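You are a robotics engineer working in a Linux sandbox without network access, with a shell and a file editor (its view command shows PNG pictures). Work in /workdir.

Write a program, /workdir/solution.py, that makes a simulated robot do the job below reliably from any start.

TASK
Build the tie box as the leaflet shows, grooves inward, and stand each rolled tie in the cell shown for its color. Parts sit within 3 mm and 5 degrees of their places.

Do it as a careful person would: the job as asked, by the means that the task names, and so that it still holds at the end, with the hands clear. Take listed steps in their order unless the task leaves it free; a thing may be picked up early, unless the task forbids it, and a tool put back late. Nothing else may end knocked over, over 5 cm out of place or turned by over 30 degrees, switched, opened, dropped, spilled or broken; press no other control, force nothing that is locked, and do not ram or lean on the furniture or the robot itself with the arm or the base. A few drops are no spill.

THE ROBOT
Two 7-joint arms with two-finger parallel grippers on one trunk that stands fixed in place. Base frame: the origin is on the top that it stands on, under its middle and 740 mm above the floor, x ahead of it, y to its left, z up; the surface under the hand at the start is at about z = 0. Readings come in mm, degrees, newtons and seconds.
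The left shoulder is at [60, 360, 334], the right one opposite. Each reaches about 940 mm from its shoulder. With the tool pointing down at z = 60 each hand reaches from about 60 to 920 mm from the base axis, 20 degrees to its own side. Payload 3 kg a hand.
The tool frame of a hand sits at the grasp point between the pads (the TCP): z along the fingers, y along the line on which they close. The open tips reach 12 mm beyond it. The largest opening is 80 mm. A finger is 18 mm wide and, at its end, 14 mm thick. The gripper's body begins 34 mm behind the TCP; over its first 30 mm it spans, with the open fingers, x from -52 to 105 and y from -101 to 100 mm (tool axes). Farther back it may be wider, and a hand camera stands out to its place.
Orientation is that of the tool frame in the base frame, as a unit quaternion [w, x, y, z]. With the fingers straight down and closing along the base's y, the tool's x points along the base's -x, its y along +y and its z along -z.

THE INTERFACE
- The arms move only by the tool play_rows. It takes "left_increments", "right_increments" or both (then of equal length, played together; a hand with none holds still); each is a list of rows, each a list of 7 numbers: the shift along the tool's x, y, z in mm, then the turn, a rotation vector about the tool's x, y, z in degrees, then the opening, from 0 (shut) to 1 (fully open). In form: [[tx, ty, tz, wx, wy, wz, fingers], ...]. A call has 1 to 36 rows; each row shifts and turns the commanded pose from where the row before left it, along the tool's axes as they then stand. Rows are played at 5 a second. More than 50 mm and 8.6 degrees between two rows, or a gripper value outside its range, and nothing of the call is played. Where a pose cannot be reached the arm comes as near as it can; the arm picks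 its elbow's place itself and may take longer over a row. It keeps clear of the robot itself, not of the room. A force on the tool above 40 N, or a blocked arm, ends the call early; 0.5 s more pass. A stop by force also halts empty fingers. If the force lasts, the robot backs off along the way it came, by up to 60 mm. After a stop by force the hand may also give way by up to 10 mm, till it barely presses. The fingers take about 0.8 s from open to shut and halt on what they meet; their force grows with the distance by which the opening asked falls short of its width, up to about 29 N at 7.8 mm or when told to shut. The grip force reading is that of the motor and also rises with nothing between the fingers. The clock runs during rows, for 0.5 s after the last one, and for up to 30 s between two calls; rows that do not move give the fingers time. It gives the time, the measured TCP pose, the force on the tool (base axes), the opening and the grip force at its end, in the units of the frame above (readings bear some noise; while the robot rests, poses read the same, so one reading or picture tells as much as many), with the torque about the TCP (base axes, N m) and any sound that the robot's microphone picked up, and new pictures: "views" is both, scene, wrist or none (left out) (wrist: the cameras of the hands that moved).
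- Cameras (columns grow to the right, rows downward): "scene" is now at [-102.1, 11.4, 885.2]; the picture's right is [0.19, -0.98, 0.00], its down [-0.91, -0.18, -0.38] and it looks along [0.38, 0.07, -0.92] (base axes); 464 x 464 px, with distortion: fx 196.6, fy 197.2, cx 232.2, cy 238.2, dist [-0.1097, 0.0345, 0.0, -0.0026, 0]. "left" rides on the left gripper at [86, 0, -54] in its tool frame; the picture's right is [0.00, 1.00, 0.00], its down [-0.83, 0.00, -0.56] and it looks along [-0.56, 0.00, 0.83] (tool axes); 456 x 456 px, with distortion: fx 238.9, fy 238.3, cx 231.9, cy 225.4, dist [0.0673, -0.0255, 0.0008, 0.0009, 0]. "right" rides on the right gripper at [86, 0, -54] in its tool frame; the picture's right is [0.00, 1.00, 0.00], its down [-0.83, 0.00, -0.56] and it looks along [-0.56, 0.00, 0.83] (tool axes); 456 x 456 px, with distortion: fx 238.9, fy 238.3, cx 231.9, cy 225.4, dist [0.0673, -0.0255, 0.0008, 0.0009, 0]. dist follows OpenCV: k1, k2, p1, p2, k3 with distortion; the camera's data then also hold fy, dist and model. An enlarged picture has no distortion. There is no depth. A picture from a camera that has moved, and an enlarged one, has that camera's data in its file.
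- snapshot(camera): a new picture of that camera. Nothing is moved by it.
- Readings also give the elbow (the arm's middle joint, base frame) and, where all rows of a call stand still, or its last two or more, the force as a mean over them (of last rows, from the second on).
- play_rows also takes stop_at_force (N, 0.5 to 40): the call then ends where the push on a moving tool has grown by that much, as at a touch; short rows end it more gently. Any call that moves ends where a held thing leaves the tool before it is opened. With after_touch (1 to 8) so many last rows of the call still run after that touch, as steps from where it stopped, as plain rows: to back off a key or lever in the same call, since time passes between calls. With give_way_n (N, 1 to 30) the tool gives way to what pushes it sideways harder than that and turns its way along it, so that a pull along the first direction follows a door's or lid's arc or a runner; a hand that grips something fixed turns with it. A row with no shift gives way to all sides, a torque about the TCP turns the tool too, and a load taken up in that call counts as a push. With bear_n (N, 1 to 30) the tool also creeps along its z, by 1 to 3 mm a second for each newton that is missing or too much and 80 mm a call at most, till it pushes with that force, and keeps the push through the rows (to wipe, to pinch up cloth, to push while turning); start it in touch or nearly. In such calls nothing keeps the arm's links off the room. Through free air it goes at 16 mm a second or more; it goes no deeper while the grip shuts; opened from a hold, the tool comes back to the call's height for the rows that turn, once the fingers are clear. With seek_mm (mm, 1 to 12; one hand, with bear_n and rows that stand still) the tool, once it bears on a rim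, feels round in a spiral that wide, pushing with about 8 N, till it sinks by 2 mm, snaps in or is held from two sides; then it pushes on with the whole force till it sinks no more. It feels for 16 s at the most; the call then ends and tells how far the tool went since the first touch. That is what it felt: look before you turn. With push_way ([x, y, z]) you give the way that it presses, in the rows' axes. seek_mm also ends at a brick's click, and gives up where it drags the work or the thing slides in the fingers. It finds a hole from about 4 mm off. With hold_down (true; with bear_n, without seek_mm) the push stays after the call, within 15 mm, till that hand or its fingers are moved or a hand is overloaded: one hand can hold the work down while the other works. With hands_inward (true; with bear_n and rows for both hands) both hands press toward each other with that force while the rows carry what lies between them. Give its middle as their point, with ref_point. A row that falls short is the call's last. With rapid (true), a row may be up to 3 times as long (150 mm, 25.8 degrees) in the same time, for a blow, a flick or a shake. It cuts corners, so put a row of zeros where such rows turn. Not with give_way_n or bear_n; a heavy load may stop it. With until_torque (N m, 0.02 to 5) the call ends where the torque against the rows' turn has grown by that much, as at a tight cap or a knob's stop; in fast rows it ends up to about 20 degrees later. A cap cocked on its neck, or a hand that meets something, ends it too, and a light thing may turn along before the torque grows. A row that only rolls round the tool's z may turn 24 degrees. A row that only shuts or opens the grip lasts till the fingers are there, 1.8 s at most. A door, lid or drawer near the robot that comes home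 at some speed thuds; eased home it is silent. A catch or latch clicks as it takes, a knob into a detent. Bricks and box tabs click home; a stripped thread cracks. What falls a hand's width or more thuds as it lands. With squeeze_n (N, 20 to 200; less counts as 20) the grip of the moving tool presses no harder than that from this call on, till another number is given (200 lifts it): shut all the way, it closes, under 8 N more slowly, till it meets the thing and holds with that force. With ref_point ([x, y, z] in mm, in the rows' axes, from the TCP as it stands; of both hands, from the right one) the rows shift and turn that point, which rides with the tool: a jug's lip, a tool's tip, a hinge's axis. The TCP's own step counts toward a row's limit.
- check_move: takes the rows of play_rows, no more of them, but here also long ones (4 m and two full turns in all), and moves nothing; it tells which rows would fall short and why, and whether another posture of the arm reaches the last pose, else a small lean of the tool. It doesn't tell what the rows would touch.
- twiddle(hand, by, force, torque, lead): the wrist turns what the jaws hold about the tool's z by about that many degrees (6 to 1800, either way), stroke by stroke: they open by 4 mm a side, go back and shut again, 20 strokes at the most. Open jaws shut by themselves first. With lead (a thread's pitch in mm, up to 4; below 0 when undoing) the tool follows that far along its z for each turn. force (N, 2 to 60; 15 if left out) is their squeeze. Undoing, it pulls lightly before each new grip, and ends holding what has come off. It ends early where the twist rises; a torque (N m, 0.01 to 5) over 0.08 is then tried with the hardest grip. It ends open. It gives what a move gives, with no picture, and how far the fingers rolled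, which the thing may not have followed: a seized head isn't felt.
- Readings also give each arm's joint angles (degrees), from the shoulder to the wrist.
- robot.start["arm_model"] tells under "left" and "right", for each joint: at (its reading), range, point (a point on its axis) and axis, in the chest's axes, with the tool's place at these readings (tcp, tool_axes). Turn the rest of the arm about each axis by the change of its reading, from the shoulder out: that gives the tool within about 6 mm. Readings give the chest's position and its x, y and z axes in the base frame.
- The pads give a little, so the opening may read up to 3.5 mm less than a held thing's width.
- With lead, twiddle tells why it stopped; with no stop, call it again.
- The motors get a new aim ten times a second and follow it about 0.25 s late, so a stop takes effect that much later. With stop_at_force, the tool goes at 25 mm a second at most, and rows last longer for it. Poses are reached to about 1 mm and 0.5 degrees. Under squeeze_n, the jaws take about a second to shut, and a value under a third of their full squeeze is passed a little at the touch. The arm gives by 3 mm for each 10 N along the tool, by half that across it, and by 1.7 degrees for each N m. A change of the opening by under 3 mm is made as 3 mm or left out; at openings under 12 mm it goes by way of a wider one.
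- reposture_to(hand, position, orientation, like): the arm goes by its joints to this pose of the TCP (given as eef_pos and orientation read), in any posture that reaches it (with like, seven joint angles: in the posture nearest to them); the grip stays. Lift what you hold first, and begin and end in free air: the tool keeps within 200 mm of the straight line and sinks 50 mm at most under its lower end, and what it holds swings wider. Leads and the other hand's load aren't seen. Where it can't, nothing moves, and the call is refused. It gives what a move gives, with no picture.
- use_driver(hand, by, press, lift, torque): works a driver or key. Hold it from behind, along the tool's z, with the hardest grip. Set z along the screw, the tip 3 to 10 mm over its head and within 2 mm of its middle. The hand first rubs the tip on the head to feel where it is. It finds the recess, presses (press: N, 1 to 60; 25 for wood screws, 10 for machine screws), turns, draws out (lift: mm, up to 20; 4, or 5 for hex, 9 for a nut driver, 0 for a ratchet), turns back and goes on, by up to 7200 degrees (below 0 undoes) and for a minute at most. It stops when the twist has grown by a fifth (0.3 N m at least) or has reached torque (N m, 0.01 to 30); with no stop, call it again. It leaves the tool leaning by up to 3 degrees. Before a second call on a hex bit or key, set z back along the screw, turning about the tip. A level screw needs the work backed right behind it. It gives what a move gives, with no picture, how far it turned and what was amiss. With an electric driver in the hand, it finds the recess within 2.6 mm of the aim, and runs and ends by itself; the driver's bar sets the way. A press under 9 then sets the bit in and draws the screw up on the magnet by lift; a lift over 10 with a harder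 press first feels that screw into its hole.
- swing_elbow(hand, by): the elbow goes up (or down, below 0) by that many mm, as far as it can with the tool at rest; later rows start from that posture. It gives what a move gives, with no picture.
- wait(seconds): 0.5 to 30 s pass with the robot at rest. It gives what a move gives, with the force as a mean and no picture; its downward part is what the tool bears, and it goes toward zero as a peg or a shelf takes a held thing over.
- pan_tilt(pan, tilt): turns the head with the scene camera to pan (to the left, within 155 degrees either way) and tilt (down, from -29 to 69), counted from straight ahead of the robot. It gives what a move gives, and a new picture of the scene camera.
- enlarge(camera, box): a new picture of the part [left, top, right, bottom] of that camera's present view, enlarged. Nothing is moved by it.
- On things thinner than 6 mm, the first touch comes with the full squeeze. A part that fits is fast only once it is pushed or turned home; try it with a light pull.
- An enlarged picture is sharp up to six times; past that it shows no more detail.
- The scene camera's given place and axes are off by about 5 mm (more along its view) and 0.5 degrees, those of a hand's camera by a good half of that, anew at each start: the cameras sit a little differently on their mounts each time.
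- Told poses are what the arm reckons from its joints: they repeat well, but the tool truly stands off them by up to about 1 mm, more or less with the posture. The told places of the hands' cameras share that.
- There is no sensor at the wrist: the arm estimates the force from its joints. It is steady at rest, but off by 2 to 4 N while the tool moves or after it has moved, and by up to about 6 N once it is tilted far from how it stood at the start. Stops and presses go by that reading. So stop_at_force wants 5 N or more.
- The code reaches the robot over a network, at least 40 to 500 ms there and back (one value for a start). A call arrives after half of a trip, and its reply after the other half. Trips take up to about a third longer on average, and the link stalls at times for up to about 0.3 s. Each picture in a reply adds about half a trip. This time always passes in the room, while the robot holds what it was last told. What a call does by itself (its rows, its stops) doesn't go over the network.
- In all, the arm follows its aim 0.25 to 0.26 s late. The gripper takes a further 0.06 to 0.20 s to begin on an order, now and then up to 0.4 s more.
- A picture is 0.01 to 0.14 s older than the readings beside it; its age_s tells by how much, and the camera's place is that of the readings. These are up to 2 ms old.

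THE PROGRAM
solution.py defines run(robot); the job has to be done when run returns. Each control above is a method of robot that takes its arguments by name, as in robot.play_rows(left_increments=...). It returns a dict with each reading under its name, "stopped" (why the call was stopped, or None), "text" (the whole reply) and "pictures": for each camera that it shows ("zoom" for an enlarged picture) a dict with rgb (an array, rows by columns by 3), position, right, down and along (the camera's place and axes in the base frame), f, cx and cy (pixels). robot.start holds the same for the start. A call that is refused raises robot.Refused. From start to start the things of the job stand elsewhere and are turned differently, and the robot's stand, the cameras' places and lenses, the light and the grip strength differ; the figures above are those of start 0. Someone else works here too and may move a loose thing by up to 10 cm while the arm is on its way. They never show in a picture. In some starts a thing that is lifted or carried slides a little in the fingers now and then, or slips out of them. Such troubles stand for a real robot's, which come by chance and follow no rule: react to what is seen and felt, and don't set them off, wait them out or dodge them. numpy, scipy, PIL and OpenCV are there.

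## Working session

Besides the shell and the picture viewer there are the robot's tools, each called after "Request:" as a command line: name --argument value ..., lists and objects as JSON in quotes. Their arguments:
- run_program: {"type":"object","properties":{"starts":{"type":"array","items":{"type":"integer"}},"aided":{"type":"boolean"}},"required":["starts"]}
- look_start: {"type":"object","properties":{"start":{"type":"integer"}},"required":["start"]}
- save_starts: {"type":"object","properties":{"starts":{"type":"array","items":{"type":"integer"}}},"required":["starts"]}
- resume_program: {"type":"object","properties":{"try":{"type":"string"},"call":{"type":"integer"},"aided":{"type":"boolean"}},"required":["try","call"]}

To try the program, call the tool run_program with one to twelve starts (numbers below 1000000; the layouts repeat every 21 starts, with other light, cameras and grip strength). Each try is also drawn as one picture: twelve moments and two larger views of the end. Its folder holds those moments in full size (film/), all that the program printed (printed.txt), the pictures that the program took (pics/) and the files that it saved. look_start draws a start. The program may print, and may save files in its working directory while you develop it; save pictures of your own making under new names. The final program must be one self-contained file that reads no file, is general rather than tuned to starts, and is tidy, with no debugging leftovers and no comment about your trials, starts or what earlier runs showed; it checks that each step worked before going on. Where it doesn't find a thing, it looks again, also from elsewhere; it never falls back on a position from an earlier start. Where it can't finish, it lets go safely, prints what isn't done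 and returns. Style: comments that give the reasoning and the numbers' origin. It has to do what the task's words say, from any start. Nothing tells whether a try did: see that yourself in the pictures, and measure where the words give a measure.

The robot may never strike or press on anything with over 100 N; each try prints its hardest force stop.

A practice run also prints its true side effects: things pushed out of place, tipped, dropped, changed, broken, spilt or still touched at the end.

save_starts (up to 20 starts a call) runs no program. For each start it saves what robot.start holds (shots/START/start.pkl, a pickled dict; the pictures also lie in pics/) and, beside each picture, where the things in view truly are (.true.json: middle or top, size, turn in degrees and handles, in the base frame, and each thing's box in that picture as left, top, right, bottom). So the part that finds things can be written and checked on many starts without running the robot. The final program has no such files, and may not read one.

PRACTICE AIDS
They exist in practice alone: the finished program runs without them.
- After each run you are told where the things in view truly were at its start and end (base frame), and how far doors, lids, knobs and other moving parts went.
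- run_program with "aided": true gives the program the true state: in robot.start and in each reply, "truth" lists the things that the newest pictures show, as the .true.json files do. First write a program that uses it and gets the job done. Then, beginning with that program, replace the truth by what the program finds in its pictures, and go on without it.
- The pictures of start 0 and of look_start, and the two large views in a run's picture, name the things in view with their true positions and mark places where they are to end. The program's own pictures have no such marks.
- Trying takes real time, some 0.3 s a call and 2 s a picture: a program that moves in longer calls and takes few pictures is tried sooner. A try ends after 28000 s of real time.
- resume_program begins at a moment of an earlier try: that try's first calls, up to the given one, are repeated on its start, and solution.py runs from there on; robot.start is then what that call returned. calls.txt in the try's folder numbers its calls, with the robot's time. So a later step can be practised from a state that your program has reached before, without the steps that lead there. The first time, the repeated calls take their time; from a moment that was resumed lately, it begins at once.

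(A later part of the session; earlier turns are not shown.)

```bash
cd /workdir && cat src/g_look.py
```

```text
# ---------------------------------------------------------------------------------------------- looking about

# Where the scene camera cannot see: before the shoulders, round the mast and beside the arms' feet.
BLIND_SPOTS = [(190, -440), (100, 0), (200, 420), (0, -100), (0, 100), (60, -240), (60, 240), (200, -600), (480, -300), (400, 60)]


class Lookout(Table):
    """Moves the arms about and keeps the poses of all things up to date."""

    def __init__(self, robot):
        super().__init__([Hand(robot, name) for name in ('left', 'right')])
        self.robot, self.scene = robot, Camera(robot, 'scene')
        self.base = self.rack = self.leaflet = None
        self.on_table = self.bare = True    # on the grid: the table, and where nothing unknown lies on it
        self.doubts = []    # spots where something may stand that was not seen well
        self.leads = []     # (how likely, spot) where a part may lie that has fallen

    def named(self, name):
        return [thing for thing in self.things if thing.name == name]

    def mask(self, picture, hand=None, tool=None):
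        """Notes in the picture what parts of the robot may be in view."""
        picture.screens = [(solid, 6) for solid in MAST + self.hands[0].arm.foot() + self.hands[1].arm.foot()]
        picture.spheres = np.vstack([h.spheres(h.q)[:14 if h is hand else None] for h in self.hands]) + (0, 0, 0, 8)
        if hand:
            picture.screens += [(solid.moved(tool), 1.5) for solid in hand_blocks(hand.width)]
        return picture

    def shoot(self, hand=None, points=None):
        """A picture of the points by the hand's camera, or by the scene camera."""
        picture = (hand or self.scene).shoot(points)
        return self.mask(picture, hand, hand and hand.pose)

    def share_seen(self, picture, points, *but):
        ahead = (points - picture.eye) @ picture.pose[:3, 2] > 15
        return np.mean(ahead & picture.inside(picture.pixels(points)) & ~covered(picture, points, self.hiders(*but), 0))

    def go(self, hand, q):
        """Brings the arm to the posture q."""
        if hand.posture is not q:
            idle, load = self.other(hand), hand.held and load_spheres(hand.held.shape, hand.in_hand)
            for posture in self.space(hand, hand.width, (), load, idle.spheres(idle.q)).route(hand.q, q):
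                hand.reposture(posture)
            hand.posture = q
            hand.settle()

    def travel(self, hand, q):
        """The same after the other arm has got out of the way."""
        self.go(self.other(hand), self.other(hand).rest)
        self.go(hand, q)

    def viewpoints(self, hands, points, distance, but=(), slant=0):
        """Where the hands' cameras see the points from, about `slant` off the vertical: (cost, hand, posture, tool pose)."""
        # The fingers leave the view free from -9 to 51 degrees off the tool's z.
        centre, found = CAMERA + distance * rot(1, -21)[:, 2], []
        for hand in hands:
            space, view = self.space(hand, hand.width), copy.copy(hand.camera.view)
            for yaw, lean, roll in itertools.product(range(0, 360, 30), (21, 0, 45), (0, -25, 25)):
                R = rot(2, yaw) @ FINGERS_DOWN @ rot(1, lean) @ rot(0, roll)
                T = frame(points.mean(0) - R @ centre, R)
                if (lean == 21 or not roll) and space.hand_gap(T) > 35 and space.tool_spheres(T, False)[0][:, 2].min() > 125:
                    view.pose = T @ hand.mount
                    cost = (150 * (1 - self.share_seen(self.mask(view, hand, T), points, *but))
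                            + .8 * abs(np.hypot(lean - 21, roll) - slant) * (2 if slant else 1)
                            + 25 * (self.other(hand).posture is not self.other(hand).rest))
                    found += [(cost + more, hand, q, T) for more, q in space.best_postures(T, 1, hand.q)]
        if not found:
            raise Trouble('no camera gets a view')
        return sorted(found, key=lambda option: option[0])

    def go_and_see(self, points, distance, but=(), rank=0):
        """Brings the hand that sees the points best to its viewpoint, or to a later choice, and returns that hand."""
        options = self.viewpoints(self.hands, points, distance, but)
        _, hand, q, _ = options[3 * rank % len(options)]
        self.travel(hand, q)
        return hand

    def views(self, options, count, points):
        """Goes to good ones of these viewpoints, as unlike each other as can be, and yields the hand and its picture."""
        def unlike(A, B):
            return .8 * min(norm(difference(A, B)[3:]), 60) + .5 * min(norm(apply(A, CAMERA) - apply(B, CAMERA)), 150)

        taken = []
        for _ in range(count):
            _, hand, q, T = min(options, key=lambda o: o[0] + .2 * np.abs(o[2] - o[1].q).max() - min([200] + [unlike(t, o[3]) for t in taken]))
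            self.travel(hand, q)
            taken.append(T)
            yield hand, self.shoot(hand, points)

    def locate(self, picture, thing, reach, turns=(0,), turn=4):
        """Measures a loose part that stands within `reach` mm of its pose, and within `turn` degrees of one of `turns`.

        False if the picture does not show it there.
        """
        solids = self.hiders(thing)
        if thing.shape.round:
            pose, score = find_roll(picture, thing.pose, reach, solids)
            found = score > .4 and norm(pose[:3, 3] - thing.pose[:3, 3]) < reach
        else:
            origin = level(thing.pose @ thing.shape.middle, thing.pose[2, 3])
            shape = together([thing], origin)
            tries = sorted((search(picture, shape, pose, (reach, reach, 0, 0, 0, turn), solids) for pose in turned(origin, turns)),
                           key=lambda result: -result[0])
            # The height is known, but left as free as the camera's own is unsure.
            pose, score, length = max((fit([picture], shape, pose, (5, 5, .5, 0, 0, turn), solids) for _, pose in tries[:4]),
                                      key=lambda result: result[1] * result[2])
            pose, found = level(pose, origin[2, 3]) @ inv(origin) @ thing.pose, score > .6 and length > 100
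        log('  locate', thing.name, '%.2f' % score, found, pose[:2, 3], difference(thing.pose, pose)[[0, 1, 5]])  #D
        if found:
            thing.pose = pose
        return found

    def confirm(self, hand, thing):
        """Measures a part from just above it, and checks which way round it is.  If it is not there, it is searched for."""
        if thing.shape.round and thing.fallen:    # its spiral does not show
            return True
        picture = self.shoot(hand, thing.corners(25))
        turns = (0,) if thing.fallen or thing.shape is not POST else range(0, 360, 90)
        if not self.locate(picture, thing, 5, turns, 1 if thing in self.racked() else 4):
            self.forget(thing)
            return False
        if thing.shape is POST and top_shows(picture, thing.pose, self.hiders(thing)) < 0:
            log('FLIPPED')  #D
            thing.pose = POST.turned_over(thing.pose, POST_END_FOR_END)
        return True

    def look_closely(self, hand, thing, reach):
        """Measures a standing part in an enlargement, however it is turned."""
        picture = self.shoot(hand, thing.corners(reach + 6))
        return self.locate(picture, thing, reach, range(0, 360, 30), 15)

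    def spare(self):
        """The parts that are not in the box yet."""
        return [thing for thing in self.things if thing.name in KIT and thing.seat is None]

    def loose(self):
        """The ties and posts among them that stand upright."""
        return [thing for thing in self.spare() if thing.name in LOOSE and not thing.fallen]

    def missing(self):
        held = [hand.held.name for hand in self.hands if hand.held]
        return [name for name, (_, count) in KIT.items() if len(self.named(name)) + held.count(name) < count]

    def forget(self, thing):
        """Gives up what was known of a part's pose, so that it is searched for."""
        self.things.remove(thing)
        self.leads.append((1, thing.spot))

    def take_stock(self, hand, pictures):
        """Checks the ties and posts that these pictures show, forgets those that are gone and finds missing ones."""
        evidence = Evidence(pictures)
        for thing in self.loose():
            top = apply(thing.pose, core(thing.shape.half[0], [thing.shape.height + .5]))
            picture = max(pictures, key=lambda picture: self.share_seen(picture, top, thing))
            blur = norm(top[0] - picture.eye) / picture.f    # mm per pixel
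            if self.share_seen(picture, top, thing) < 1 or blur > (1 if hand else 2.5):
                continue
            if hand:
                there = self.locate(picture, thing, 6)
            else:
                there = evidence.best(thing.shape, norm(GRID - thing.spot) < 7, frame((0, 0, thing.pose[2, 3])))[0] > .6
            if not there and not self.look_closely(hand, thing, 16):
                self.things.remove(thing)
                self.doubts.append(thing.spot)
        evidence.explain(self.hiders())
        for name in self.missing():
            shape, allowed = KIT[name][0], self.on_table
            for _ in range(7 * (name in LOOSE)):
                room = np.min([solid.distance(np.dstack([GRID, np.full(GRID.shape[:2], 10)])) for solid in self.solids()], 0)
                score, pose = evidence.best(shape, allowed & (room > shape.half[0] - 6))
                if score < .56 or name not in self.missing():
                    break
                thing = Thing(name, shape, pose)
                if self.look_closely(hand, thing, 16 if shape.round else 10):
                    self.things.append(thing)
                    evidence.explain(thing.solids)
                else:
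                    self.doubts.append(thing.spot)
                    allowed = allowed & (norm(GRID - thing.spot) > 30)
        for name in self.missing():
            self.leads.append(evidence.patch(KIT[name][0].marks[0][0], self.on_table))
        if not hand:
            table, seen = evidence.level('table', 0)
            self.bare = self.on_table & (cv2.blur(seen - table, (5, 5)) < .7)

    def look_for_fallen(self, spot):
        """Finds missing parts round the spot, however they lie: roughly from two sides, then closely from three."""
        wide, options = [], self.viewpoints(self.hands, ring(circle(110, 8) + spot, [20]), 330, slant=25)
        for hand, picture in self.views(options, 2, ring(circle(210, 8) + spot, [20])):
            self.take_stock(hand, [picture])    # it may stand upright, and it may have hit others
            wide.append(picture)
        for name in self.missing():
            shape = KIT[name][0]
            score, poses = find_anyhow(wide, shape, self.things, spot, 170)
            thing = Thing(name, shape, poses[0])
            log('FALLEN?', name, spot, '%.2f' % score, thing.spot, 'tilt %.0f' % tilt_of(thing.pose))  #D
            if score > .15:
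                options = self.viewpoints(self.hands, thing.corners(), 200 + shape.size / 2, slant=25)
                close = [picture for _, picture in self.views(options, 3, thing.corners(35))]
                score, poses = find_anyhow(close + wide, shape, self.things, thing.spot, 50)
                thing.pose = measure_anyhow(close, shape, poses, self.hiders())
                log('FALLEN', name, '%.2f' % score, thing.pose is not None and ((thing.pose @ shape.middle)[:3, 3], thing.pose[2, :3], yaw_of(thing.pose)))  #D
                if thing.pose is not None and score > (.35 if shape.round else 0):
                    self.things.append(thing)

    def follow_leads(self):
        while self.missing() and max([lead[0] for lead in self.leads], default=0) > .4:
            _, spot = max(self.leads, key=lambda lead: lead[0])
            self.leads = [lead for lead in self.leads if norm(lead[1] - spot) > 60]
            self.look_for_fallen(spot)

    def park(self):
        """Brings both arms to where they hide the least from the scene camera."""
        self.travel(self.hands[0], self.hands[1].rest)

    def overview(self):
        """Three enlargements of the scene camera that together show the table."""
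        self.park()
        return [self.shoot(None, lattice((-60, 600), (y - 270, y + 270), (0, 75))) for y in (-380, 70, 500)]

    def search_table(self):
        """Looks for missing parts: where one was lost, from above, then with the hands' cameras, from two sides if need be."""
        self.follow_leads()
        for rank in range(2):
            if self.missing():
                self.take_stock(None, self.overview())
            for spot in self.doubts[-4:] + BLIND_SPOTS:
                if self.missing():
                    hand = self.go_and_see(ring(circle(35, 8) + spot, [30]), 270, rank=rank)
                    self.take_stock(hand, [self.shoot(hand)])
            self.follow_leads()
        self.doubts, self.leads = [], []
        if self.missing():
            raise Trouble('cannot find: ' + ', '.join(self.missing()))

    def search_moved(self, things, pose):
        """Finds things again that have been moved as one, by up to 130 mm; returns where `pose` has gone with them."""
        turns = list(np.arange(-40, 41, 4) + yaw_of(pose))
        return Evidence(self.overview()).best(together(things, pose), norm(GRID - pose[:2, 3]) < 130, turns=turns)[1]

    def withdraw(self):
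        """Brings the hands up and back, away from whatever may stand on the table."""
        for hand in self.hands:
            x, y, z = hand.pose[:3, 3]
            hand.move(raised(hand.pose, 40), frame((min(x, x / 2 + 280), y, max(z, 390)), hand.pose[:3, :3]), step=45)

    def survey(self):
        """Finds the table's edges, the leaflet, the base and the rack, and calibrates the cameras."""
        self.park()
        self.things = []
        evidence = Evidence([self.shoot()])
        green = cv2.blur(evidence.level('table', 0)[0], (9, 9)) > .8
        xs, ys = GRID[green.sum(1) > 25, 0, 0], GRID[0, green.sum(0) > 25, 1]
        self.on_table = ((GRID > (xs[0], ys[0])) & (GRID < (xs[-1], ys[-1]))).all(-1)
        # The table stands against the back wall and 200 mm from the wall on the right.
        self.room = [block((xs[-1], 2000), (-2000, 2000), (-100, 1500)), block((-900, 2000), (-2000, ys[0] - 170), (-100, 1500))]
        score, pose = evidence.best(CAN, self.on_table)
        if score > .55:
            self.things.append(Thing('spray can', CAN, pose))

        tiles = self.overview()
        evidence = Evidence(tiles)
        for name, shape in ('leaflet', LEAFLET), ('base', BASE), ('rack', RACK):
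            score, pose = evidence.best(shape, self.on_table)
            self.things.append(Thing(name, shape, pose))
            evidence.explain([solid.moved(pose) for solid in shape.blocks])
        self.leaflet, self.base, self.rack = self.things[-3:]
        self.things += [Thing(name, BOARDS[name], self.rack.pose @ T) for name, T in RACKED]

        for hand in self.hands:
            options = self.viewpoints([hand], apply(self.base.pose, ring(rectangle(104, 68), [FLOOR])), 250, [self.base])
            pictures = [picture for _, picture in self.views(options, 4, self.base.corners(25))]
            calibrate(hand.camera, pictures, self.base, self.solids(self.base), [3] * 3 + [.4] * 3, (15, 15, .3, .03, .03, 3))
        # Brass reflects less blue than the wood does on the far side.
        blues = [np.mean([picture.sample(tints(picture), picture.pixels(apply(pose, PLATE)))[:, 1] for picture in pictures])
                 for pose in turned(self.base.pose, (0, 180))]
        self.base.pose = turned(self.base.pose, (0, 180))[np.argmin(blues)]
        calibrate(self.scene, tiles[1:2], self.base, self.solids(self.base), [6] * 3 + [.6] * 3, [.01] * 6)

        if not self.look_at_rack():
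            raise Trouble('cannot find the rack')

    def racked(self):
        return [thing for thing in self.things if thing.name in BOARDS and thing.seat is None
                and self.rack.solids[0].distance(thing.pose[:3, 3]) < 0]

    def put_rack(self, pose):
        shift = pose @ inv(self.rack.pose)
        for thing in self.racked() + [self.rack]:
            thing.pose = shift @ thing.pose

    def find_rack(self, picture, reach, turn):
        """Measures the rack by the boards in it; tells whether that worked."""
        boards = self.racked()
        shape, solids = together(boards, self.rack.pose), self.hiders(*boards)
        pose = search(picture, shape, self.rack.pose, (reach, reach, 0, 0, 0, turn), solids)[1]
        pose, share, _ = fit([picture], shape, pose, (5, 5, 0, 0, 0, 2), solids)
        log('rack', share, difference(self.rack.pose, pose))  #D
        if share > .6:
            self.put_rack(pose)
        return share > .6

    def look_at_rack(self):
        hand = self.go_and_see(self.rack.corners(), 330, self.racked() + [self.rack])
        return self.find_rack(self.shoot(hand, self.rack.corners(30)), 26, 6)

    def search_rack(self):
        """Finds the rack after it has been moved, or else concludes that the boards have left it."""
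        before = self.rack.pose
        self.put_rack(self.search_moved(self.racked(), before))
        if not self.look_at_rack():
            self.put_rack(before)
            for thing in self.racked():
                self.forget(thing)

    def read_leaflet(self):
        """The colours that the leaflet's view from above shows in the cells."""
        spots = np.array([PLAN_SCALE * ring(circle(16, 12) + cell[:2, 3], [0]) for cell in CELLS])
        known = np.array([COLOURS[colour][:2] for colour in TIES])
        known -= known.mean(0)
        for attempt in range(4):
            plan = self.leaflet.pose @ PLAN
            hand = self.go_and_see(apply(plan, spots.mean(1)), 260, [self.leaflet], attempt - 1) if attempt else self.park()
            picture = self.shoot(hand, apply(plan, lattice((-130, 130), (-70, 70), [0])))
            solids = self.hiders(self.leaflet)
            pose = search(picture, LEAFLET, self.leaflet.pose, (20, 20, 0, 0, 0, 4), solids)[1]
            pose, share, _ = fit([picture], LEAFLET, pose, (8, 8, 6, 1, 1, 3), solids)
            seen = np.median(picture.sample(tints(picture), picture.pixels(apply(pose @ PLAN, spots)))[..., :2], 1)
            seen -= seen.mean(0)    # print is paler than silk, so only the pattern of the colours is compared
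            order = linear_sum_assignment(-seen @ known.T)[1]
            log('leaflet', share, (seen * known[order]).sum() / norm(seen.ravel()) / norm(known.ravel()), order, difference(self.leaflet.pose, pose))  #D
            if share > .6 and (seen * known[order]).sum() > .9 * norm(seen.ravel()) * norm(known.ravel()):
                return [list(TIES)[i] for i in order]
        raise Trouble('cannot read the leaflet')
```

```bash
cd /workdir && cat src/h_build.py
```

```text
# ---------------------------------------------------------------------------------------------- building

def rim_of(shape):
    """How far above its place a part's foot meets what it goes into: peg, posts or walls."""
    return 14 if shape is POST else 60 if shape.thickness == 9 else 50


def ends_of(shape):
    return lattice((-shape.half[0], shape.half[0]), [0], [0])


def between_pads(shape, T):
    """The nearest pose to T, in the tool frame, in which a part lies flat and midway between the pads."""
    across = T[:3, :3] @ T[1, :3].round()
    R = Rotation.from_rotvec(np.cross(across, (0, 1, 0))).as_matrix() @ T[:3, :3]
    return frame((T @ shape.middle)[:3, 3] * (1, 0, 1), R) @ inv(shape.middle)


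# Offsets to try where a part catches: it has 0.5 mm of play to each side.
SIDEWAYS = 0, 0, .5, -.5, 0, .9, -.9, .3, -.3, 1.3, -1.3, .6, -.6, 1.8, -1.8
AROUND = np.vstack([(0, 0), circle(.7, 4), circle(1.2, 8)[1::2], circle(1.4, 4)])
WORTH_ADJUSTING = .65    # of the task's tolerance; the rest is about what the measuring may be off by


class Builder(Lookout):
    """Takes parts and puts them into the box."""

    def seated(self):
        return [thing for thing in self.things if thing.seat is not None]

    def put_base(self, pose):
        self.base.pose = pose
        for thing in self.seated():
            thing.pose = pose @ thing.seat

    def find_box(self, picture, reach=0, least=.5):
        """Measures the base with all that is built on it as one piece; tells whether `least` of its edges agree."""
        parts = [self.base] + [thing for thing in self.seated() if not thing.shape.round]
        shape, solids, pose = together(parts, self.base.pose), self.hiders(*parts), self.base.pose
        if reach:
            pose = search(picture, shape, level(pose), (reach, reach, 0, 0, 0, reach / 3), solids)[1]
        # Height and tilt are left as free as the arm's told pose is unsure.
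        pose, share, length = fit([picture], shape, pose, (3, 3, .4, .08, .08, .3), solids, level(pose))
        log('  box %.2f %d' % (share, length), difference(self.base.pose, pose), 'z %.2f tilt %.2f' % (pose[2, 3], tilt_of(pose)))  #D
        if share > least:
            self.put_base(pose)
        return share > least

    def find_load(self, hand, picture, reach=0):
        """Measures how the held part lies between the pads; tells whether that worked.

        It turns there under a light touch but hardly slides, and seen from above the two look much alike.
        So a slide, of up to `reach` mm, is believed only where it explains the picture clearly better.
        """
        thing = hand.held
        thing.pose, solids = hand.pose @ hand.gripped, self.hiders(thing)
        shape, start = together([thing], hand.pose), hand.pose @ hand.in_hand @ inv(hand.gripped)
        pose, share, length = fit([picture], shape, start, (.15, .3, .15, .1, 3, .1), solids, hand.pose)
        slid = False
        if reach:
            for guess in start, *(search(picture, shape, start, (r, 0, r, 0, r, 0), solids)[1] for r in (reach / 2, reach)):
                prior = hand.pose @ motion(difference(hand.pose, guess) * (1, 0, 1, 0, 1, 0))
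                other = fit([picture], shape, guess, (3, .3, 3, .1, 3, .1), solids, prior)
                if other[2] > (1 if slid else 1.1) * length:
                    (pose, share, length), slid = other, True
        log('  load %.2f %d' % (share, length), difference(hand.pose, pose), 'SLID' * slid)  #D
        if share > .5:
            hand.in_hand = inv(hand.pose) @ pose @ hand.gripped
            if slid:
                hand.gripped = between_pads(thing.shape, hand.in_hand)
        return share > .5

    def find_seat(self, thing, picture):
        """Measures how a part sits in the box.  Returns how well it shows: over 0.6 if well, under 0.4 if it is gone."""
        solids = self.hiders(thing)
        if thing.shape.round:
            pose, score = find_roll(picture, thing.pose, 10, solids)
            score *= 1.5
        else:
            # Height and lean hardly show from above, so they are held at those of a part that is home.
            pose, score, length = fit([picture], thing.shape, thing.pose, (1, 1, .05, .1, .05, 2), solids,
                                      self.base.pose @ level(thing.seat, FLOOR))
            score = min(score, length / 160)
        if score > .6:
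            thing.pose, thing.seat = pose, inv(self.base.pose) @ pose
        log('  seat', thing.name, '%.2f' % score, score > .6, difference(thing.place, thing.seat))  #D
        return score

    def inspect(self):
        """Measures each part of the box from above, and from other sides those that are not seen well."""
        scores, found = dict.fromkeys(self.seated(), 0), False
        for rank in range(4):
            hand = self.go_and_see(apply(self.base.pose, ring(PEGS, (FLOOR, 72))), 270, [self.base] + self.seated(), rank)
            picture = self.shoot(hand, apply(self.base.pose, ring(rectangle(140, 105), (0, 72))))
            # If the box has been moved, the felt's edges may pass for the base's; so at first only a very good fit counts.
            if self.find_box(picture, 6, .55 if rank else .72) or self.find_box(picture, 15, .72):
                scores, found = {thing: max(score, self.find_seat(thing, picture)) for thing, score in scores.items()}, True
                self.put_base(level(self.base.pose))
                if min(scores.values(), default=1) > .6:
                    return
            else:
                self.put_base(self.search_moved([self.base] + self.seated(), self.base.pose))
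        if not found:
            raise Trouble('cannot find the box')
        for thing, score in scores.items():
            if score < .45:
                self.forget(thing)

    def fitted(self, shape, place):
        """Where a part enters best, given how the parts that it goes into really stand."""
        if shape is POST:    # outward within its play, which leaves the walls more room
            return place @ frame((-.25, -.25, 0))
        if shape.round:
            return place
        ends = apply(place, ends_of(shape) + (0, 0, 50))
        for end in ends:
            holder = min(self.seated(), key=lambda thing: thing.shape.hull[0].moved(thing.place).distance(end))
            end[:] = apply(holder.seat @ inv(holder.place), end)
        return upright(*ends.mean(0)[:2], FLOOR, np.degrees(np.arctan2(*(ends[1] - ends[0])[1::-1])))

    def home(self, shape, place):
        """Where a part is pushed home.  A board draws its holders to the middle of their play, but a cross divider
        has to meet the slot of the long one."""
        if shape is BOARDS['cross divider']:
            long, = self.named('long divider')
            return frame((long.seat @ inv(long.place) @ place - place)[:3, 3] * (1, 1, 0)) @ place
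        return place if shape.long else self.fitted(shape, place)

    def take(self, thing, move):
        """Picks a part up as planned; False if things turn out to stand so that the plan no longer holds."""
        hand, shape, width = move.hand, thing.shape, span(thing.shape, move.grip)
        hand.grip(opening(shape, move.grip))
        self.travel(hand, move.pick[0])
        picture = self.shoot(hand)
        self.take_stock(hand, [picture])
        if thing in self.racked() and not self.find_rack(picture, 4, 1):
            self.search_rack()
            return False
        if thing not in self.things or not self.confirm(hand, thing):
            return False
        source = most_like(shape, thing.pose, move.source)
        grasp, off = source @ move.grip, difference(move.source, source)
        above = frame((move.pick[1] - move.source @ move.grip)[:3, 3]) @ grasp
        way = np.array([grasp + share * (above - grasp) for share in (0, .2, .4, .7, 1)])
        if norm(off[:3]) > 15 or norm(off[3:]) > 8 or self.space(hand, hand.width, [thing]).hand_gap(way).min() < -1:
            return False
        if shape.long and width > shape.thickness:    # its edges are thin, so the fingertips go down to what it lies on
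            grasp = grasp @ frame((0, 0, 2.5))
        if not self.close_on(hand, above, grasp, width):
            self.forget(thing)
            return False
        self.things.remove(thing)
        hand.hold(thing, between_pads(shape, inv(hand.pose) @ source), width)
        hand.move(above)
        return True

    @staticmethod
    def close_on(hand, above, grasp, width):
        """Comes down from `above` and grips something of that width; False, and back up, if that is not what it meets."""
        before = hand.opening
        hand.move(above)
        hand.trim(.5)
        if hand.move(grasp, stop_at_force=8) or norm((hand.pose - grasp)[:3, 3]) < 5:
            hand.grip(0)
            log('gripped', hand.width, difference(grasp, hand.pose), hand.force)  #D
            if abs(hand.width - width + 1) < 3:
                return True
            hand.grip(before)
        log('MISSED', difference(grasp, hand.pose))  #D
        hand.move(above)
        return False

    def let_go(self, hand, pose, lift):
        """Leaves the held part at that pose and withdraws by the shift `lift`."""
        thing, hand.held = hand.held, None
        thing.pose = pose
        self.things.append(thing)
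        hand.grip(hand.span + LET_GO)
        hand.move(frame(lift) @ hand.aim)

    def watch(self, hand, reach=0):
        """Measures the held part and the box in one picture, so that errors of the arm and camera cancel."""
        if hand.has_lost_its_part():
            raise Trouble(f'the {hand.held.name} has slipped out')
        picture = self.shoot(hand)
        # A tie has no sharp outline, and with 7 mm of room to each side its pose at the grip is good enough.
        if not (hand.held.shape.round or self.find_load(hand, picture, reach) or self.find_load(hand, picture, 12)):
            raise Trouble(f'lost sight of the {hand.held.name}')
        if not (self.find_box(picture, reach) or self.find_box(picture, 10)):
            raise Trouble('lost sight of the box')

    def offset(self, hand, seat, point):
        """How far a point of the held part is from where it would be at `seat`, in the part's axes."""
        return apply(inv(self.base.pose @ seat) @ hand.pose @ hand.in_hand, point) - point

    def carry(self, hand, *seats, **options):
        """Moves the held part through these poses in the base's frame."""
        return hand.move(*[self.base.pose @ seat @ inv(hand.in_hand) for seat in seats], **options)

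    def hover(self, hand, path, point, tolerances):
        """Brings a point of the held part just above the rim; path(h) is the part's pose with that point h above it.

        The joints stick and slip, which scatters each approach by about 0.3 mm.  So it is repeated till one is good,
        always from above, since the joints then do not jump as they go on downward.
        """
        for _ in range(12):
            self.carry(hand, *map(path, (9, 6, 4, 2.5)))
            if (np.abs(self.offset(hand, path(2.5), point)) < tolerances).all():
                self.watch(hand)
                if (np.abs(self.offset(hand, path(2.5), point)) < tolerances).all():
                    return
            log('  hover', self.offset(hand, path(2.5), point))  #D
            hand.trim(.5)

    def enter(self, hand, path, point, tolerances, nudges):
        """Pecks till a point of the held part has gone past the rim; path(h) is its pose with that point h above it."""
        for nudge in nudges:
            def nudged(height):
                return path(height) @ frame((*nudge, 0))

            self.hover(hand, nudged, point, tolerances)
            before = self.offset(hand, path(0), point)  #D
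            self.carry(hand, nudged(-4.5), stop_at_force=8)
            self.watch(hand)
            after = self.offset(hand, path(0), point)  #D
            log('PECK', hand.held.name, np.array(point), nudge, before, after, 'IN' if after[2] < -2.3 else 'BLOCKED', hand.force)  #D
            if self.offset(hand, path(0), point)[2] < -2.3:
                return
            self.carry(hand, nudged(6))
            self.watch(hand, 4)
        raise Trouble(f'the {hand.held.name} does not go in')

    def enter_board(self, hand, rim):
        """Sets a board into its grooves one end at a time, since each has only 0.5 mm of play to either side.

        The far end, which the camera cannot see, goes in first and short of its groove's bottom.  It is then pushed
        against that bottom, whose post or wall yields a little, and that leaves the near end room to swing down.
        """
        half = hand.held.shape.half
        way = -np.sign(hand.in_hand[0, 0])
        far = way * np.array([half[0], 0, 0])

        def sloping(along, far_height, near_height):
            slope = way * np.degrees(np.arcsin((near_height - far_height) / 2 / half[0]))
            return rim @ frame(far + (way * along, 0, far_height), rot(1, slope)) @ frame(-far)

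        nudges = [(0, side) for side in SIDEWAYS]
        self.enter(hand, lambda height: sloping(-half[1] / 2.8, height, height + 11), far, (.7, .25, 1), nudges)
        self.enter(hand, lambda height: sloping(.8, -5.5, height), -far, (.5, .25, 1), nudges)

    def lower(self, hand, seat):
        """Pushes the held part home.  Where it catches, it is lifted a little and set aside by a part of its play."""
        def height():    # straight below the pads, where it does not change if the part turns between them
            return self.offset(hand, seat, inv(hand.in_hand)[:3, 3] * (1, 0, 0))[2]

        shape = hand.held.shape
        for nudge in AROUND[:9]:
            nudged = seat @ frame((*nudge, 0))
            slowly = [z for z in (5, 3.5, 2, .5, -1, -2) if z < height()]    # for a soft landing
            self.carry(hand, *[raised(nudged, z) for z in (height(), *slowly)], stop_at_force=8)
            self.watch(hand)
            log('LOWER', nudge, '%.1f' % height(), hand.force, bool(hand.stopped))  #D
            log('  ends', self.offset(hand, seat, ends_of(hand.held.shape)).ravel())  #D
            if height() < (10 if shape.round else 1.8):    # a tie may have slid down in the fingers unseen
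                return
            self.carry(hand, raised(nudged, np.clip(rim_of(shape) - 3, height() + 1.5, height() + 6)), stop_at_force=12)
            self.watch(hand, 6)
        raise Trouble(f'the {hand.held.name} does not go home')

    def insert(self, hand, move, place):
        """Carries the held part to its place in the box and leaves it there; tells whether it then shows there."""
        thing, shape = hand.held, hand.held.shape
        self.travel(hand, move.place[0])
        self.watch(hand, 6)
        place = most_like(shape, place, inv(self.base.pose) @ move.target)
        rim, seat = raised(self.fitted(shape, place), rim_of(shape)), self.home(shape, place)
        if shape.long:
            self.enter_board(hand, rim)
        elif shape is POST:    # the peg's tip is tapered
            self.enter(hand, lambda height: raised(rim, height), np.zeros(3), (.6, .6, 1), 1.7 * AROUND)
        else:
            self.hover(hand, lambda height: raised(rim, height + 2), np.zeros(3), (.8, .8, 2))
        self.lower(hand, seat)
        thing.place, thing.seat = place, seat
        self.let_go(hand, self.base.pose @ seat, (move.place[1] - move.target @ move.grip)[:3, 3])
        return self.review(hand, thing)

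    def review(self, hand, thing):
        """Measures a part of the box from just above it; tells whether it shows well."""
        picture = self.shoot(hand)
        seen = self.find_box(picture, 2) and self.find_seat(thing, picture) > .6
        self.put_base(level(self.base.pose))
        return seen

    @staticmethod
    def fault(thing):
        """How badly a part sits, as a share of the 3 mm and 5 degrees that the task allows."""
        off = difference(thing.place, thing.seat)
        return max(norm(off[:3]) / 3, norm(off[3:]) / 5)

    def adjust(self, thing):
        """Takes hold of a part that sits badly in the box and sets it right."""
        shape, goal = thing.shape, self.base.pose @ thing.place
        # The jaws close square to the part's place, which turns a twisted post back; there they stay over the walls.
        square = frame(thing.pose[:3, 3] + (0, 0, 13 * (shape is POST)), goal[:3, :3])
        grasps = [(cost, same @ grip) for cost, grip in grips(shape) for same in same_poses(shape, square)]
        width = shape.thickness + LET_GO + 2 * (shape is POST)
        hand, grasp, (posture, above) = self.approach(grasps, width, [thing], 72)
        log('===== adjust', thing.name, hand and hand.name, difference(thing.place, thing.seat))  #D
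        if hand is None:
            return
        hand.grip(width)
        self.travel(hand, posture)
        before = thing.pose
        self.review(hand, thing)
        grasp, above = (frame((thing.pose - before)[:3, 3]) @ pose for pose in (grasp, above))
        if self.fault(thing) < WORTH_ADJUSTING or not self.close_on(hand, above, grasp, shape.thickness):
            return
        shift = (self.base.pose @ thing.place - thing.pose)[:3, 3]
        if shape.round:
            hand.move(raised(grasp, 3), frame(shift + (0, 0, 3)) @ grasp)
        hand.move(frame(shift - (0, 0, 1.5)) @ grasp, step=1.5, stop_at_force=10)
        hand.grip(width)
        hand.move(frame(shift) @ above)
        thing.seat = thing.place
        self.put_base(self.base.pose)
        self.review(hand, thing)

    def tidy(self):
        """Checks every part of the box and sets right those that have used up most of their tolerance."""
        for last in False, False, False, True:
            self.inspect()
            faulty = [thing for thing in self.seated() if self.fault(thing) > (1 if last else WORTH_ADJUSTING)]
            if not faulty:
                return
            if last:
                raise Trouble('not seated: ' + ', '.join(thing.name for thing in faulty))
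            for thing in faulty:
                self.adjust(thing)
```

```bash
cd /workdir && cat src/i_job.py
```

```text
# ---------------------------------------------------------------------------------------------- making room

STANDING = [np.eye(3)]


def lying(shape):
    """The quarter turns that lay a part on its side."""
    return [rot(axis, angle) for axis in ((0,) if shape.long else (0, 1)) for angle in (90, -90)]


class Mover(Builder):
    """Moves things on the table: out of the hands' way, or back on their feet."""

    def free_poses(self, shape, turns):
        """Poses on the bare table after one of these turns, at six spots with room, in easy reach of both arms if that can be."""
        spots, yaws = lattice(range(200, 600, 20), range(-560, 561, 20), [15]), np.arange(0, 360, 30)
        points = spots[:, None, None] + rot(2, yaws)[:, None, :, 0] * np.linspace(-1, 1, 7)[:, None] * shape.half[0] * shape.long
        bare = CELL * cv2.distanceTransform(self.bare.astype(np.uint8), cv2.DIST_L2, 3)
        room = np.min([solid.distance(points) for solid in self.solids() + self.kept_free]
                      + [Picture.sample(bare, (points[..., 1::-1] - GRID[0, 0, ::-1]) / CELL)], 0).min(-1)
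        shoulders = np.array([norm(spots[:, :2] - hand.arm.shoulder[:2]) for hand in self.hands])
        merit = np.minimum(room.max(1), 95) - .1 * np.abs(shoulders - 470).min(0) - .03 * shoulders.max(0)
        merit[(room.max(1) < 45) | (norm(spots[:, :2]) < 230) | (shoulders.min(0) < 270)] = -np.inf
        poses = []
        for _ in range(6):
            best = merit.argmax()
            poses += [upright(*spots[best, :2], 0, yaw) @ shape.resting(R)
                      for yaw in yaws[(room[best] >= 45) & np.isfinite(merit[best])] for R in turns]
            merit[norm(spots - spots[best]) < 70] = -np.inf
        return poses

    def ways_to_rest(self, hand, shape, grip, poses, but=()):
        """Yields how the hand can leave a part at these poses: (cost, posture, tool pose above, the part's pose)."""
        space = self.space(hand, span(shape, grip) + LET_GO, but)
        for pose in poses:
            way = space.way_down(raised(pose, 3) @ grip, 60)
            if way[1] is not None:
                yield *way, pose

    def set_down(self, hand, goal=None):
        """Stands the held part on the table, so that it can be carried on to `goal` well, or lays it where it can be stood up."""
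        def cost_of_going_on(pose):
            there = Thing(thing.name, shape, pose)
            return self.plan_lift(there).cost if there.fallen else 0 if goal is None else self.plan(there, [goal])[0].cost

        thing, shape, grip = hand.held, hand.held.shape, inv(hand.gripped)
        for turns in STANDING, lying(shape):
            ways = sorted(self.ways_to_rest(hand, shape, grip, self.free_poses(shape, turns)), key=lambda way: way[0])
            if ways:
                break
        else:
            raise Trouble(f'no room to put the {thing.name} down')
        _, posture, above, pose = min(ways[:24:2], key=lambda way: way[0] + min(cost_of_going_on(way[3]), 1e3))
        log('===== set down', thing.name, hand.name, pose[:2, 3], yaw_of(pose), 'tilt %.0f' % tilt_of(pose))  #D
        self.travel(hand, posture)
        lift = (above - pose @ grip)[:3, 3]
        if not shape.round:
            self.find_load(hand, self.shoot(hand), 6) or self.find_load(hand, self.shoot(hand), 15)
        grasp = pose @ inv(hand.in_hand)
        hand.move(raised(grasp, 14), stop_at_force=12)
        hand.move(raised(grasp, -6), step=2, stop_at_force=8)
        log('down', (hand.pose @ hand.in_hand - pose)[:3, 3], hand.force)  #D
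        self.let_go(hand, frame((hand.pose - grasp)[:3, 3] * (1, 1, 0)) @ pose, lift)
        self.confirm(hand, thing)

    def plan_handover(self, giver):
        """How the other hand can take a board by its faces from one that holds it by its edges.

        Both lean toward each other.  Returns the giver's posture, the taker's grip, and its posture and pose before it closes in.
        """
        taker, shape, held = self.other(giver), giver.held.shape, inv(giver.gripped)
        along = held[0, 3] - np.copysign(HANDS_APART, held[0, 3])
        grips = turned(frame((along, 0, shape.height - 10), FINGERS_DOWN), (0, 180))
        space, options = self.space(giver, giver.width, load=load_spheres(shape, giver.gripped)), []
        for x, z, yaw, roll in itertools.product((350, 450, 550), (180, 270), range(0, 360, 30), (30, 45, 60)):
            pose = frame((x, 0, z), rot(2, yaw) @ rot(0, -roll * np.sign(held[1, 2])))
            if space.hand_gap(pose @ held) > 30:
                options += [(cost + z / 10 + abs(roll - 45) / 2, q, pose) for cost, q in space.best_postures(pose @ held, 1)]
        best = np.inf, None
        for cost, q, pose in sorted(options, key=lambda option: option[0]):
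            for grip in grips * int(cost + 30 < best[0]):
                more, *way = self.space(taker, HANDOVER_OPENING, other=giver.spheres(q)).way_down(pose @ grip, 40)
                best = min(best, (cost + more, q, grip, *way), key=lambda option: option[0])
        if best[1] is None:
            raise Trouble(f'cannot hand the {giver.held.name} over')
        log('===== hand over', giver.name, round(best[0]), best[1], best[3], best[4][:3, 3])  #D
        return best[1:]

    def hand_over(self, giver):
        """Passes a board that is held by its edges, and so cannot be stood up, to the other hand."""
        taker, thing, shape = self.other(giver), giver.held, giver.held.shape
        q, grip, posture, _ = self.plan_handover(giver)
        self.travel(giver, q)
        self.find_load(giver, self.shoot(giver), 6)
        taker.grip(HANDOVER_OPENING)
        self.go(taker, posture)
        pictures, pose = [self.shoot(hand) for hand in self.hands], giver.pose @ giver.in_hand
        pose, share, length = fit(pictures, shape, pose, (2, 2, 2, 1, 1, 3), [])
        log('  handed %.2f %d' % (share, length), difference(giver.pose @ giver.in_hand, pose))  #D
        if share < .5 or not self.close_on(taker, pose @ grip @ frame((0, 0, -50)), pose @ grip, shape.thickness):
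            raise Trouble(f'the {taker.name} hand does not get hold of the {thing.name}')
        giver.held = None
        taker.hold(thing, between_pads(shape, inv(taker.pose) @ pose), shape.thickness)
        giver.grip(giver.span + 14)
        giver.move(giver.aim @ frame((0, 0, -45)))
        return taker

    def plan_lift(self, thing, but=()):
        """The best way to take a part in order to stand it on the table, or else to lay it there."""
        shape, best = thing.shape, Move()
        space_for = functools.cache(lambda hand, width: self.space(hand, width, [thing, *but]))
        standing = functools.cache(lambda: self.free_poses(shape, STANDING))
        for (cost, grip), hand in itertools.product(sorted(grips(shape) + rescue_grips(shape), key=lambda grip: grip[0]), self.hands):
            if cost + 5 < best.cost:
                more, *way, source = best_way(space_for(hand, round(opening(shape, grip))), shape, thing.pose, grip)
                if cost + more < best.cost and not shape.long and not any(self.ways_to_rest(hand, shape, grip, standing(), [thing])):
                    more += 150
                if cost + more < best.cost:
                    best = Move(cost + more, hand, grip, source, pick=way)
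        return best

    def plan_shove(self, thing, but=(), anyhow=False):
        """How to push a part along one of its own axes, with the shut fingers: to where a hand can take it, or `anyhow`.

        Returns the hand (or None), the tool pose behind the part, the way down to it, and the shift.
        """
        shape, middle, space = thing.shape, thing.pose @ thing.shape.middle, self.space(self.hands[0], 0, [thing, *but])
        inner = lattice(*[np.linspace(2 - half, half - 2, int(half / 4) + 2) for half in shape.half])
        inner = inner[shape.hull[0].distance(apply(shape.middle, inner)) < -1.9]

        def depth(pose):    # of the part in other things
            return -space.gap(apply(pose @ shape.middle, inner), np.zeros(len(inner)), space.things + space.body)

        options = []
        for axis, sign in itertools.product(np.flatnonzero(np.abs(middle[2, :3]) < .6), (1, -1)):
            back = middle[:3, 3] - sign * shape.half[axis] * middle[:3, axis]
            ahead = upright(*back[:2], 0, np.degrees(np.arctan2(*sign * middle[1::-1, axis])))
            # The shut fingers reach 10 mm along the tool's x and 15 mm along its y; they come down 6 mm behind the part.
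            starts = [(abs(lean) + below / 2, ahead @ frame((-16 - 5 * (yaw % 180 > 0), 0, max(back[2] - 12 + below, 1.7) + 12 + abs(lean) / 12),
                                                        rot(2, yaw) @ FINGERS_DOWN @ rot(1, lean)))
                      for yaw in range(0, 360, 90) for lean in (0, -15, 15, 30) for below in (0, 8)]
            for distance in range(10, 231, 10):
                shift = ahead[:3, 0] * distance
                starts = [(cost, start) for cost, start in starts if space.hand_gap(frame(shift) @ start) > 1]
                pose = frame(shift) @ thing.pose
                if not starts or depth(pose) > max(depth(thing.pose), 0) + 1:
                    break
                if distance in (30, 60, 100, 150, 230):
                    flat = at_rest(shape, pose, np.inf)
                    lift = self.plan_lift(Thing(thing.name, shape, flat if depth(flat) < 0 else pose), [thing, *but])
                    more = 230 - distance if anyhow else lift.cost + distance / 5
                    options += [(cost + more, start, shift) for cost, start in starts]
        hand, start, way = self.approach(sorted((option[:2] for option in options), key=lambda option: option[0]), 0, but)
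        return hand, start, way, min((option for option in options if option[1] is start), key=lambda option: option[0], default=[None])[-1]

    def shove(self, thing, anyhow=False):
        """Pushes a part that no hand can take to a better place; False if that is not possible either."""
        hand, start, (posture, above), shift = self.plan_shove(thing, (), anyhow)
        log('===== shove', thing.name, hand and (hand.name, start[:3, 3], shift))  #D
        if hand is None:
            return False
        hand.grip(0)
        self.travel(hand, posture)
        hand.move(above)
        hand.trim(.5)
        if not hand.move(raised(start, -2.5), stop_at_force=8):    # a board is thin, so the tips feel for the table
            hand.move(raised(hand.pose, 1.5))
        if hand.pose[2, 3] < start[2, 3] + 4:
            before = hand.pose
            hand.move(frame(shift * (1 + 6 / norm(shift))) @ hand.aim, stop_at_force=12)
            log('  shoved', (hand.pose - before)[:3, 3], hand.force, bool(hand.stopped))  #D
            thing.pose = frame((hand.pose - before)[:3, 3]) @ thing.pose
        hand.move(frame(-4 * shift / norm(shift)) @ hand.pose, frame((above - start)[:3, 3]) @ hand.pose)
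        self.forget(thing)
        return True

    def set_aside(self, thing, goal=None):
        """Moves a part to a free spot; False if no hand can take it."""
        move = self.plan_lift(thing)
        log('===== set aside', thing.name, move.hand and (move.hand.name, round(move.cost), move.grip[:3, 3], move.grip[:3, 2]))  #D
        if move.hand and self.take(thing, move):
            by_edges = thing.shape.long and move.hand.span > thing.shape.thickness
            self.set_down(self.hand_over(move.hand) if by_edges else move.hand, goal)
        return bool(move.hand)

    def make_room(self, things, spots, possible):
        """Sets aside one of the things near the spots, if `possible(some things)` says that it helps to be rid of them."""
        nearest = sorted(things, key=lambda thing: norm(thing.spot - np.array(spots)).min())[:5]
        for count in range(1, len(nearest) + 1):
            if possible(nearest[:count]) and any(self.set_aside(thing) for thing in nearest[:count][::-1]):
                return True
        return False

    def clear_away(self, part, goal=None):
        """Gets a part out to a free spot, or does what comes first for that."""
        others = [thing for thing in self.spare() if thing is not part]
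        if not (self.set_aside(part, goal) or self.make_room(others, [part.spot], lambda but: self.plan_lift(part, but).hand)
                or self.shove(part) or self.make_room(others, [part.spot], lambda but: self.plan_shove(part, but)[0])
                or self.shove(part, anyhow=True)):
            raise Trouble(f'cannot reach the {part.name}')

    def plan_slide(self):
        """The peg and the shift that draw the base away from the arms' feet, if a peg stands too near one for the hands.

        It is pulled nearly along the diagonal through that peg, so that it trails without turning.
        """
        def crowding(pose):    # about the cost of planning a post onto the worst peg
            feet = np.array([hand.arm.shoulder[:2] for hand in self.hands] + [(0, 0)])
            return max(200 - norm(apply(pose, ring(PEGS, [0]))[:, None, :2] - feet).min(), 0) ** 2 / 50

        fixed = [thing for thing in self.things if thing is not self.base and thing not in self.loose()]
        best = crowding(self.base.pose) - 10, None, None
        for peg, angle, distance in itertools.product(ring(PEGS, [0]), (0, -12, 12, -24, 24), (30, 42, 60, 80, 100)):
            shift = distance * rot(2, angle) @ self.base.pose[:3, :3] @ peg / norm(peg)
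            cost = crowding(frame(shift) @ self.base.pose) + .2 * distance + .2 * abs(angle) + 30 * (distance > 45)
            if cost < best[0] and not self.in_the_way(shift, fixed):
                best = min(best, (cost + 15 * len(self.in_the_way(shift, self.loose())), peg, shift), key=lambda option: option[0])
        return best[1:]

    def in_the_way(self, shift, things):
        """Those of the things that the base would come near if it slid by the shift."""
        points = apply(self.base.pose, lattice(np.linspace(-127, 127, 27), np.linspace(-91, 91, 19), [10]))
        points = np.vstack([points + shift / 2, points + shift])
        return [thing for thing in things if min(solid.distance(points).min() for solid in thing.solids) < 9]

    def slide_base(self):
        """Draws the base out by a peg if the hands need more room, or clears its way; False if there is nothing to do."""
        peg, shift = self.plan_slide()
        if peg is None:
            return False
        log('===== slide', peg, shift)  #D
        self.kept_free = [self.base.solids[0].moved(frame(share * shift)) for share in (.5, 1)]
        if self.in_the_way(shift, self.loose()):
            return any(self.set_aside(thing) for thing in self.in_the_way(shift, self.loose()))
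        space = self.space(self.hands[0], 20, [self.base])
        grasps = [(lean, self.base.pose @ frame(peg + (0, 0, FLOOR + 15 + lean / 8), rot(2, yaw) @ FINGERS_DOWN @ rot(1, lean)))
                  for lean in (0, 15, 30) for yaw in range(0, 360, 90)]
        hand, grasp, (posture, above) = self.approach([(cost, grasp) for cost, grasp in grasps if space.hand_gap(frame(shift) @ grasp) > 3], 20, [self.base])
        if hand is None:
            return False
        hand.grip(20)
        self.travel(hand, posture)
        before = self.base.pose
        if not self.find_box(self.shoot(hand), 6):
            raise Trouble('lost sight of the base')
        grasp, above = (level(self.base.pose) @ inv(before) @ pose for pose in (grasp, above))
        if self.close_on(hand, above, grasp, 8):
            hand.move(frame(shift) @ grasp, stop_at_force=18)
            self.put_base(level(hand.pose @ inv(grasp) @ self.base.pose))
            hand.grip(20)
            hand.move(frame((above - grasp)[:3, 3]) @ hand.aim)
        self.inspect()
        return True


# ---------------------------------------------------------------------------------------------- the job

class Job(Mover):
    """Works through the leaflet's steps, and tries again after a mishap."""

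    def __init__(self, robot):
        super().__init__(robot)
        self.steps = list(STEPS)    # those for the ties are added once the leaflet is read
        self.goal = None            # where the part in hand is bound for

    def open_steps(self):
        """The steps that are not done yet, each with its free places."""
        def free(name, place):
            return not any(thing.name == name and norm((thing.place - place)[:3, 3]) < 1 for thing in self.seated())

        steps = [(name, [place for place in places if free(name, place)]) for name, places in self.steps]
        return [(name, places) for name, places in steps if places]

    def adopt(self):
        """Counts a part as built in if it has dropped into a place of its own, and checks it there."""
        for thing, (name, places) in itertools.product(self.spare(), self.open_steps()):
            for place in places * (thing.name == name):
                seat, rough = inv(self.base.pose) @ thing.pose, 4 if thing.shape.round else 1
                place = most_like(thing.shape, place, seat)
                off = difference(place, seat)
                if norm(off[:3]) < 2.5 * rough and norm(off[3:]) < 8 * rough:
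                    thing.place, thing.seat = place, place @ frame((*off[:2], 0))
                    log('===== adopt', name, off)  #D
                    return self.inspect()

    def fill(self, parts, places):
        """Puts one of the parts into one of the places, or makes room for that."""
        moves = [self.plan(thing, [self.base.pose @ place for place in places]) for thing in parts]
        costs = np.minimum([[move.cost for move in row] for row in moves], 1e4)
        i, j = min(zip(*linear_sum_assignment(costs)), key=lambda pair: costs[pair])
        part, move, self.goal = parts[i], moves[i][j], self.base.pose @ places[j]
        if move.hand is None:
            others = [thing for thing in self.loose() if thing is not part]
            if not self.make_room(others, [part.spot, self.goal[:2, 3]], lambda but: self.plan(part, [self.goal], but)[0].hand):
                self.clear_away(part, self.goal)    # to where another grip is possible
            return
        log('=====', part.name, move.hand.name, round(move.cost), 'lean %.0f' % np.degrees(np.arcsin(move.grip[2, 0])), move.grip[:3, 3], places[j][:2, 3])  #D
        if self.take(part, move):
            seen = self.insert(move.hand, move, places[j])
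            if not seen or part.shape.long or part.shape is POST and len(places) == 1:    # the next board goes by these measures
                self.inspect()

    def advance(self):
        """Does the next thing that the box needs; False if it needs nothing more."""
        self.search_table()
        self.adopt()
        astray = [thing for thing in self.spare() if thing.fallen or self.base.solids[0].distance(np.r_[thing.spot, 9]) < 10]
        if not astray and len(self.spare()) in (len(TIES), 0):    # the box stands, or it is full
            self.tidy()
        if self.missing() or not self.open_steps():
            return bool(self.missing())
        name, places = self.open_steps()[0]
        if astray and (astray[0].name != name or tilt_of(astray[0].pose) > (6 if astray[0].shape.round else 50)):
            self.clear_away(astray[0], self.base.pose @ places[0] if astray[0].name == name else None)
        elif astray or self.seated() or not self.slide_base():
            self.fill(astray[:1] or [thing for thing in self.spare() if thing.name == name], places)
        return True

    def free_hands(self):
        """Brings the hands up and clear, and puts down what they hold."""
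        for hand in self.hands:
            hand.settle()
            if hand.has_lost_its_part():
                log('DROPPED', hand.held.name, hand.pose[:3, 3])  #D
                self.leads.append((2, (hand.pose @ hand.in_hand @ hand.held.shape.middle)[:2, 3]))
                hand.held = None
        for hand in self.hands:
            hand.aim, lift = hand.pose, (165 if hand.held else 125) - hand.pose[2, 3]
            if not (hand.held or hand.opening):
                hand.grip(hand.width + LET_GO)
            if lift > 0:
                try:
                    hand.move(raised(hand.pose, lift), stop_at_force=15)
                except Trouble:    # no room straight up: back along the fingers
                    hand.move(hand.pose @ frame((0, 0, -min(lift, 60))), stop_at_force=15)
        for hand in self.hands:
            if hand.held:
                self.set_down(hand, self.goal)

    def persist(self, step, *repairs):
        """Does a step; if it goes wrong, does the repairs and tries again, six times in all."""
        for attempt in range(6):
            try:
                for repair in repairs * bool(attempt):
                    repair()
                return step()
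            except (Trouble, self.robot.Refused, ValueError) as trouble:
                log('TROUBLE', traceback.format_exc(-2))  #D
                print(f'{trouble}; looking again')
        raise Trouble('a step keeps failing')

    def prepare(self):
        self.persist(self.withdraw, self.free_hands)
        self.persist(self.survey, self.free_hands)
        colours = self.persist(self.read_leaflet, self.free_hands)
        self.steps += [(colour + ' tie', [cell]) for colour, cell in zip(colours, CELLS)]

    def build(self):
        counts = []
        while self.persist(self.advance, self.free_hands, self.follow_leads, self.inspect):
            counts.append(len(self.seated()))
            if len(counts) - np.argmax(counts) > 15:
                raise Trouble('no part has gone in for a long time')
        self.persist(self.park, self.free_hands)

    def stand_down(self):
        """Leaves the hands empty and clear.  A part that has no free spot is lowered where it is, not dropped."""
        try:
            self.free_hands()
        except Trouble:
            for hand in self.hands:
                if hand.held:
                    hand.move(raised(hand.pose, -hand.pose[2, 3]), stop_at_force=8)
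                    self.let_go(hand, hand.pose @ hand.in_hand, (0, 0, 80))
        self.park()


def run(robot):
    job = Job(robot)
    try:
        job.prepare()
        job.build()
        print('The box is built and each tie stands in its cell.')
    except Exception as trouble:    # whatever it is, the hands must not be left holding or touching anything
        log(traceback.format_exc())  #D
        undone = [f'{len(places)} x {name}' for name, places in job.open_steps()] + ['the ties'] * (len(job.steps) == len(STEPS))
        print(f'Giving up: {trouble}.  Not done: {", ".join(undone) or "the last check"}.')
        try:
            job.stand_down()
        except (Trouble, robot.Refused) as trouble:
            print(f'The arms stay where they are: {trouble}.')
```

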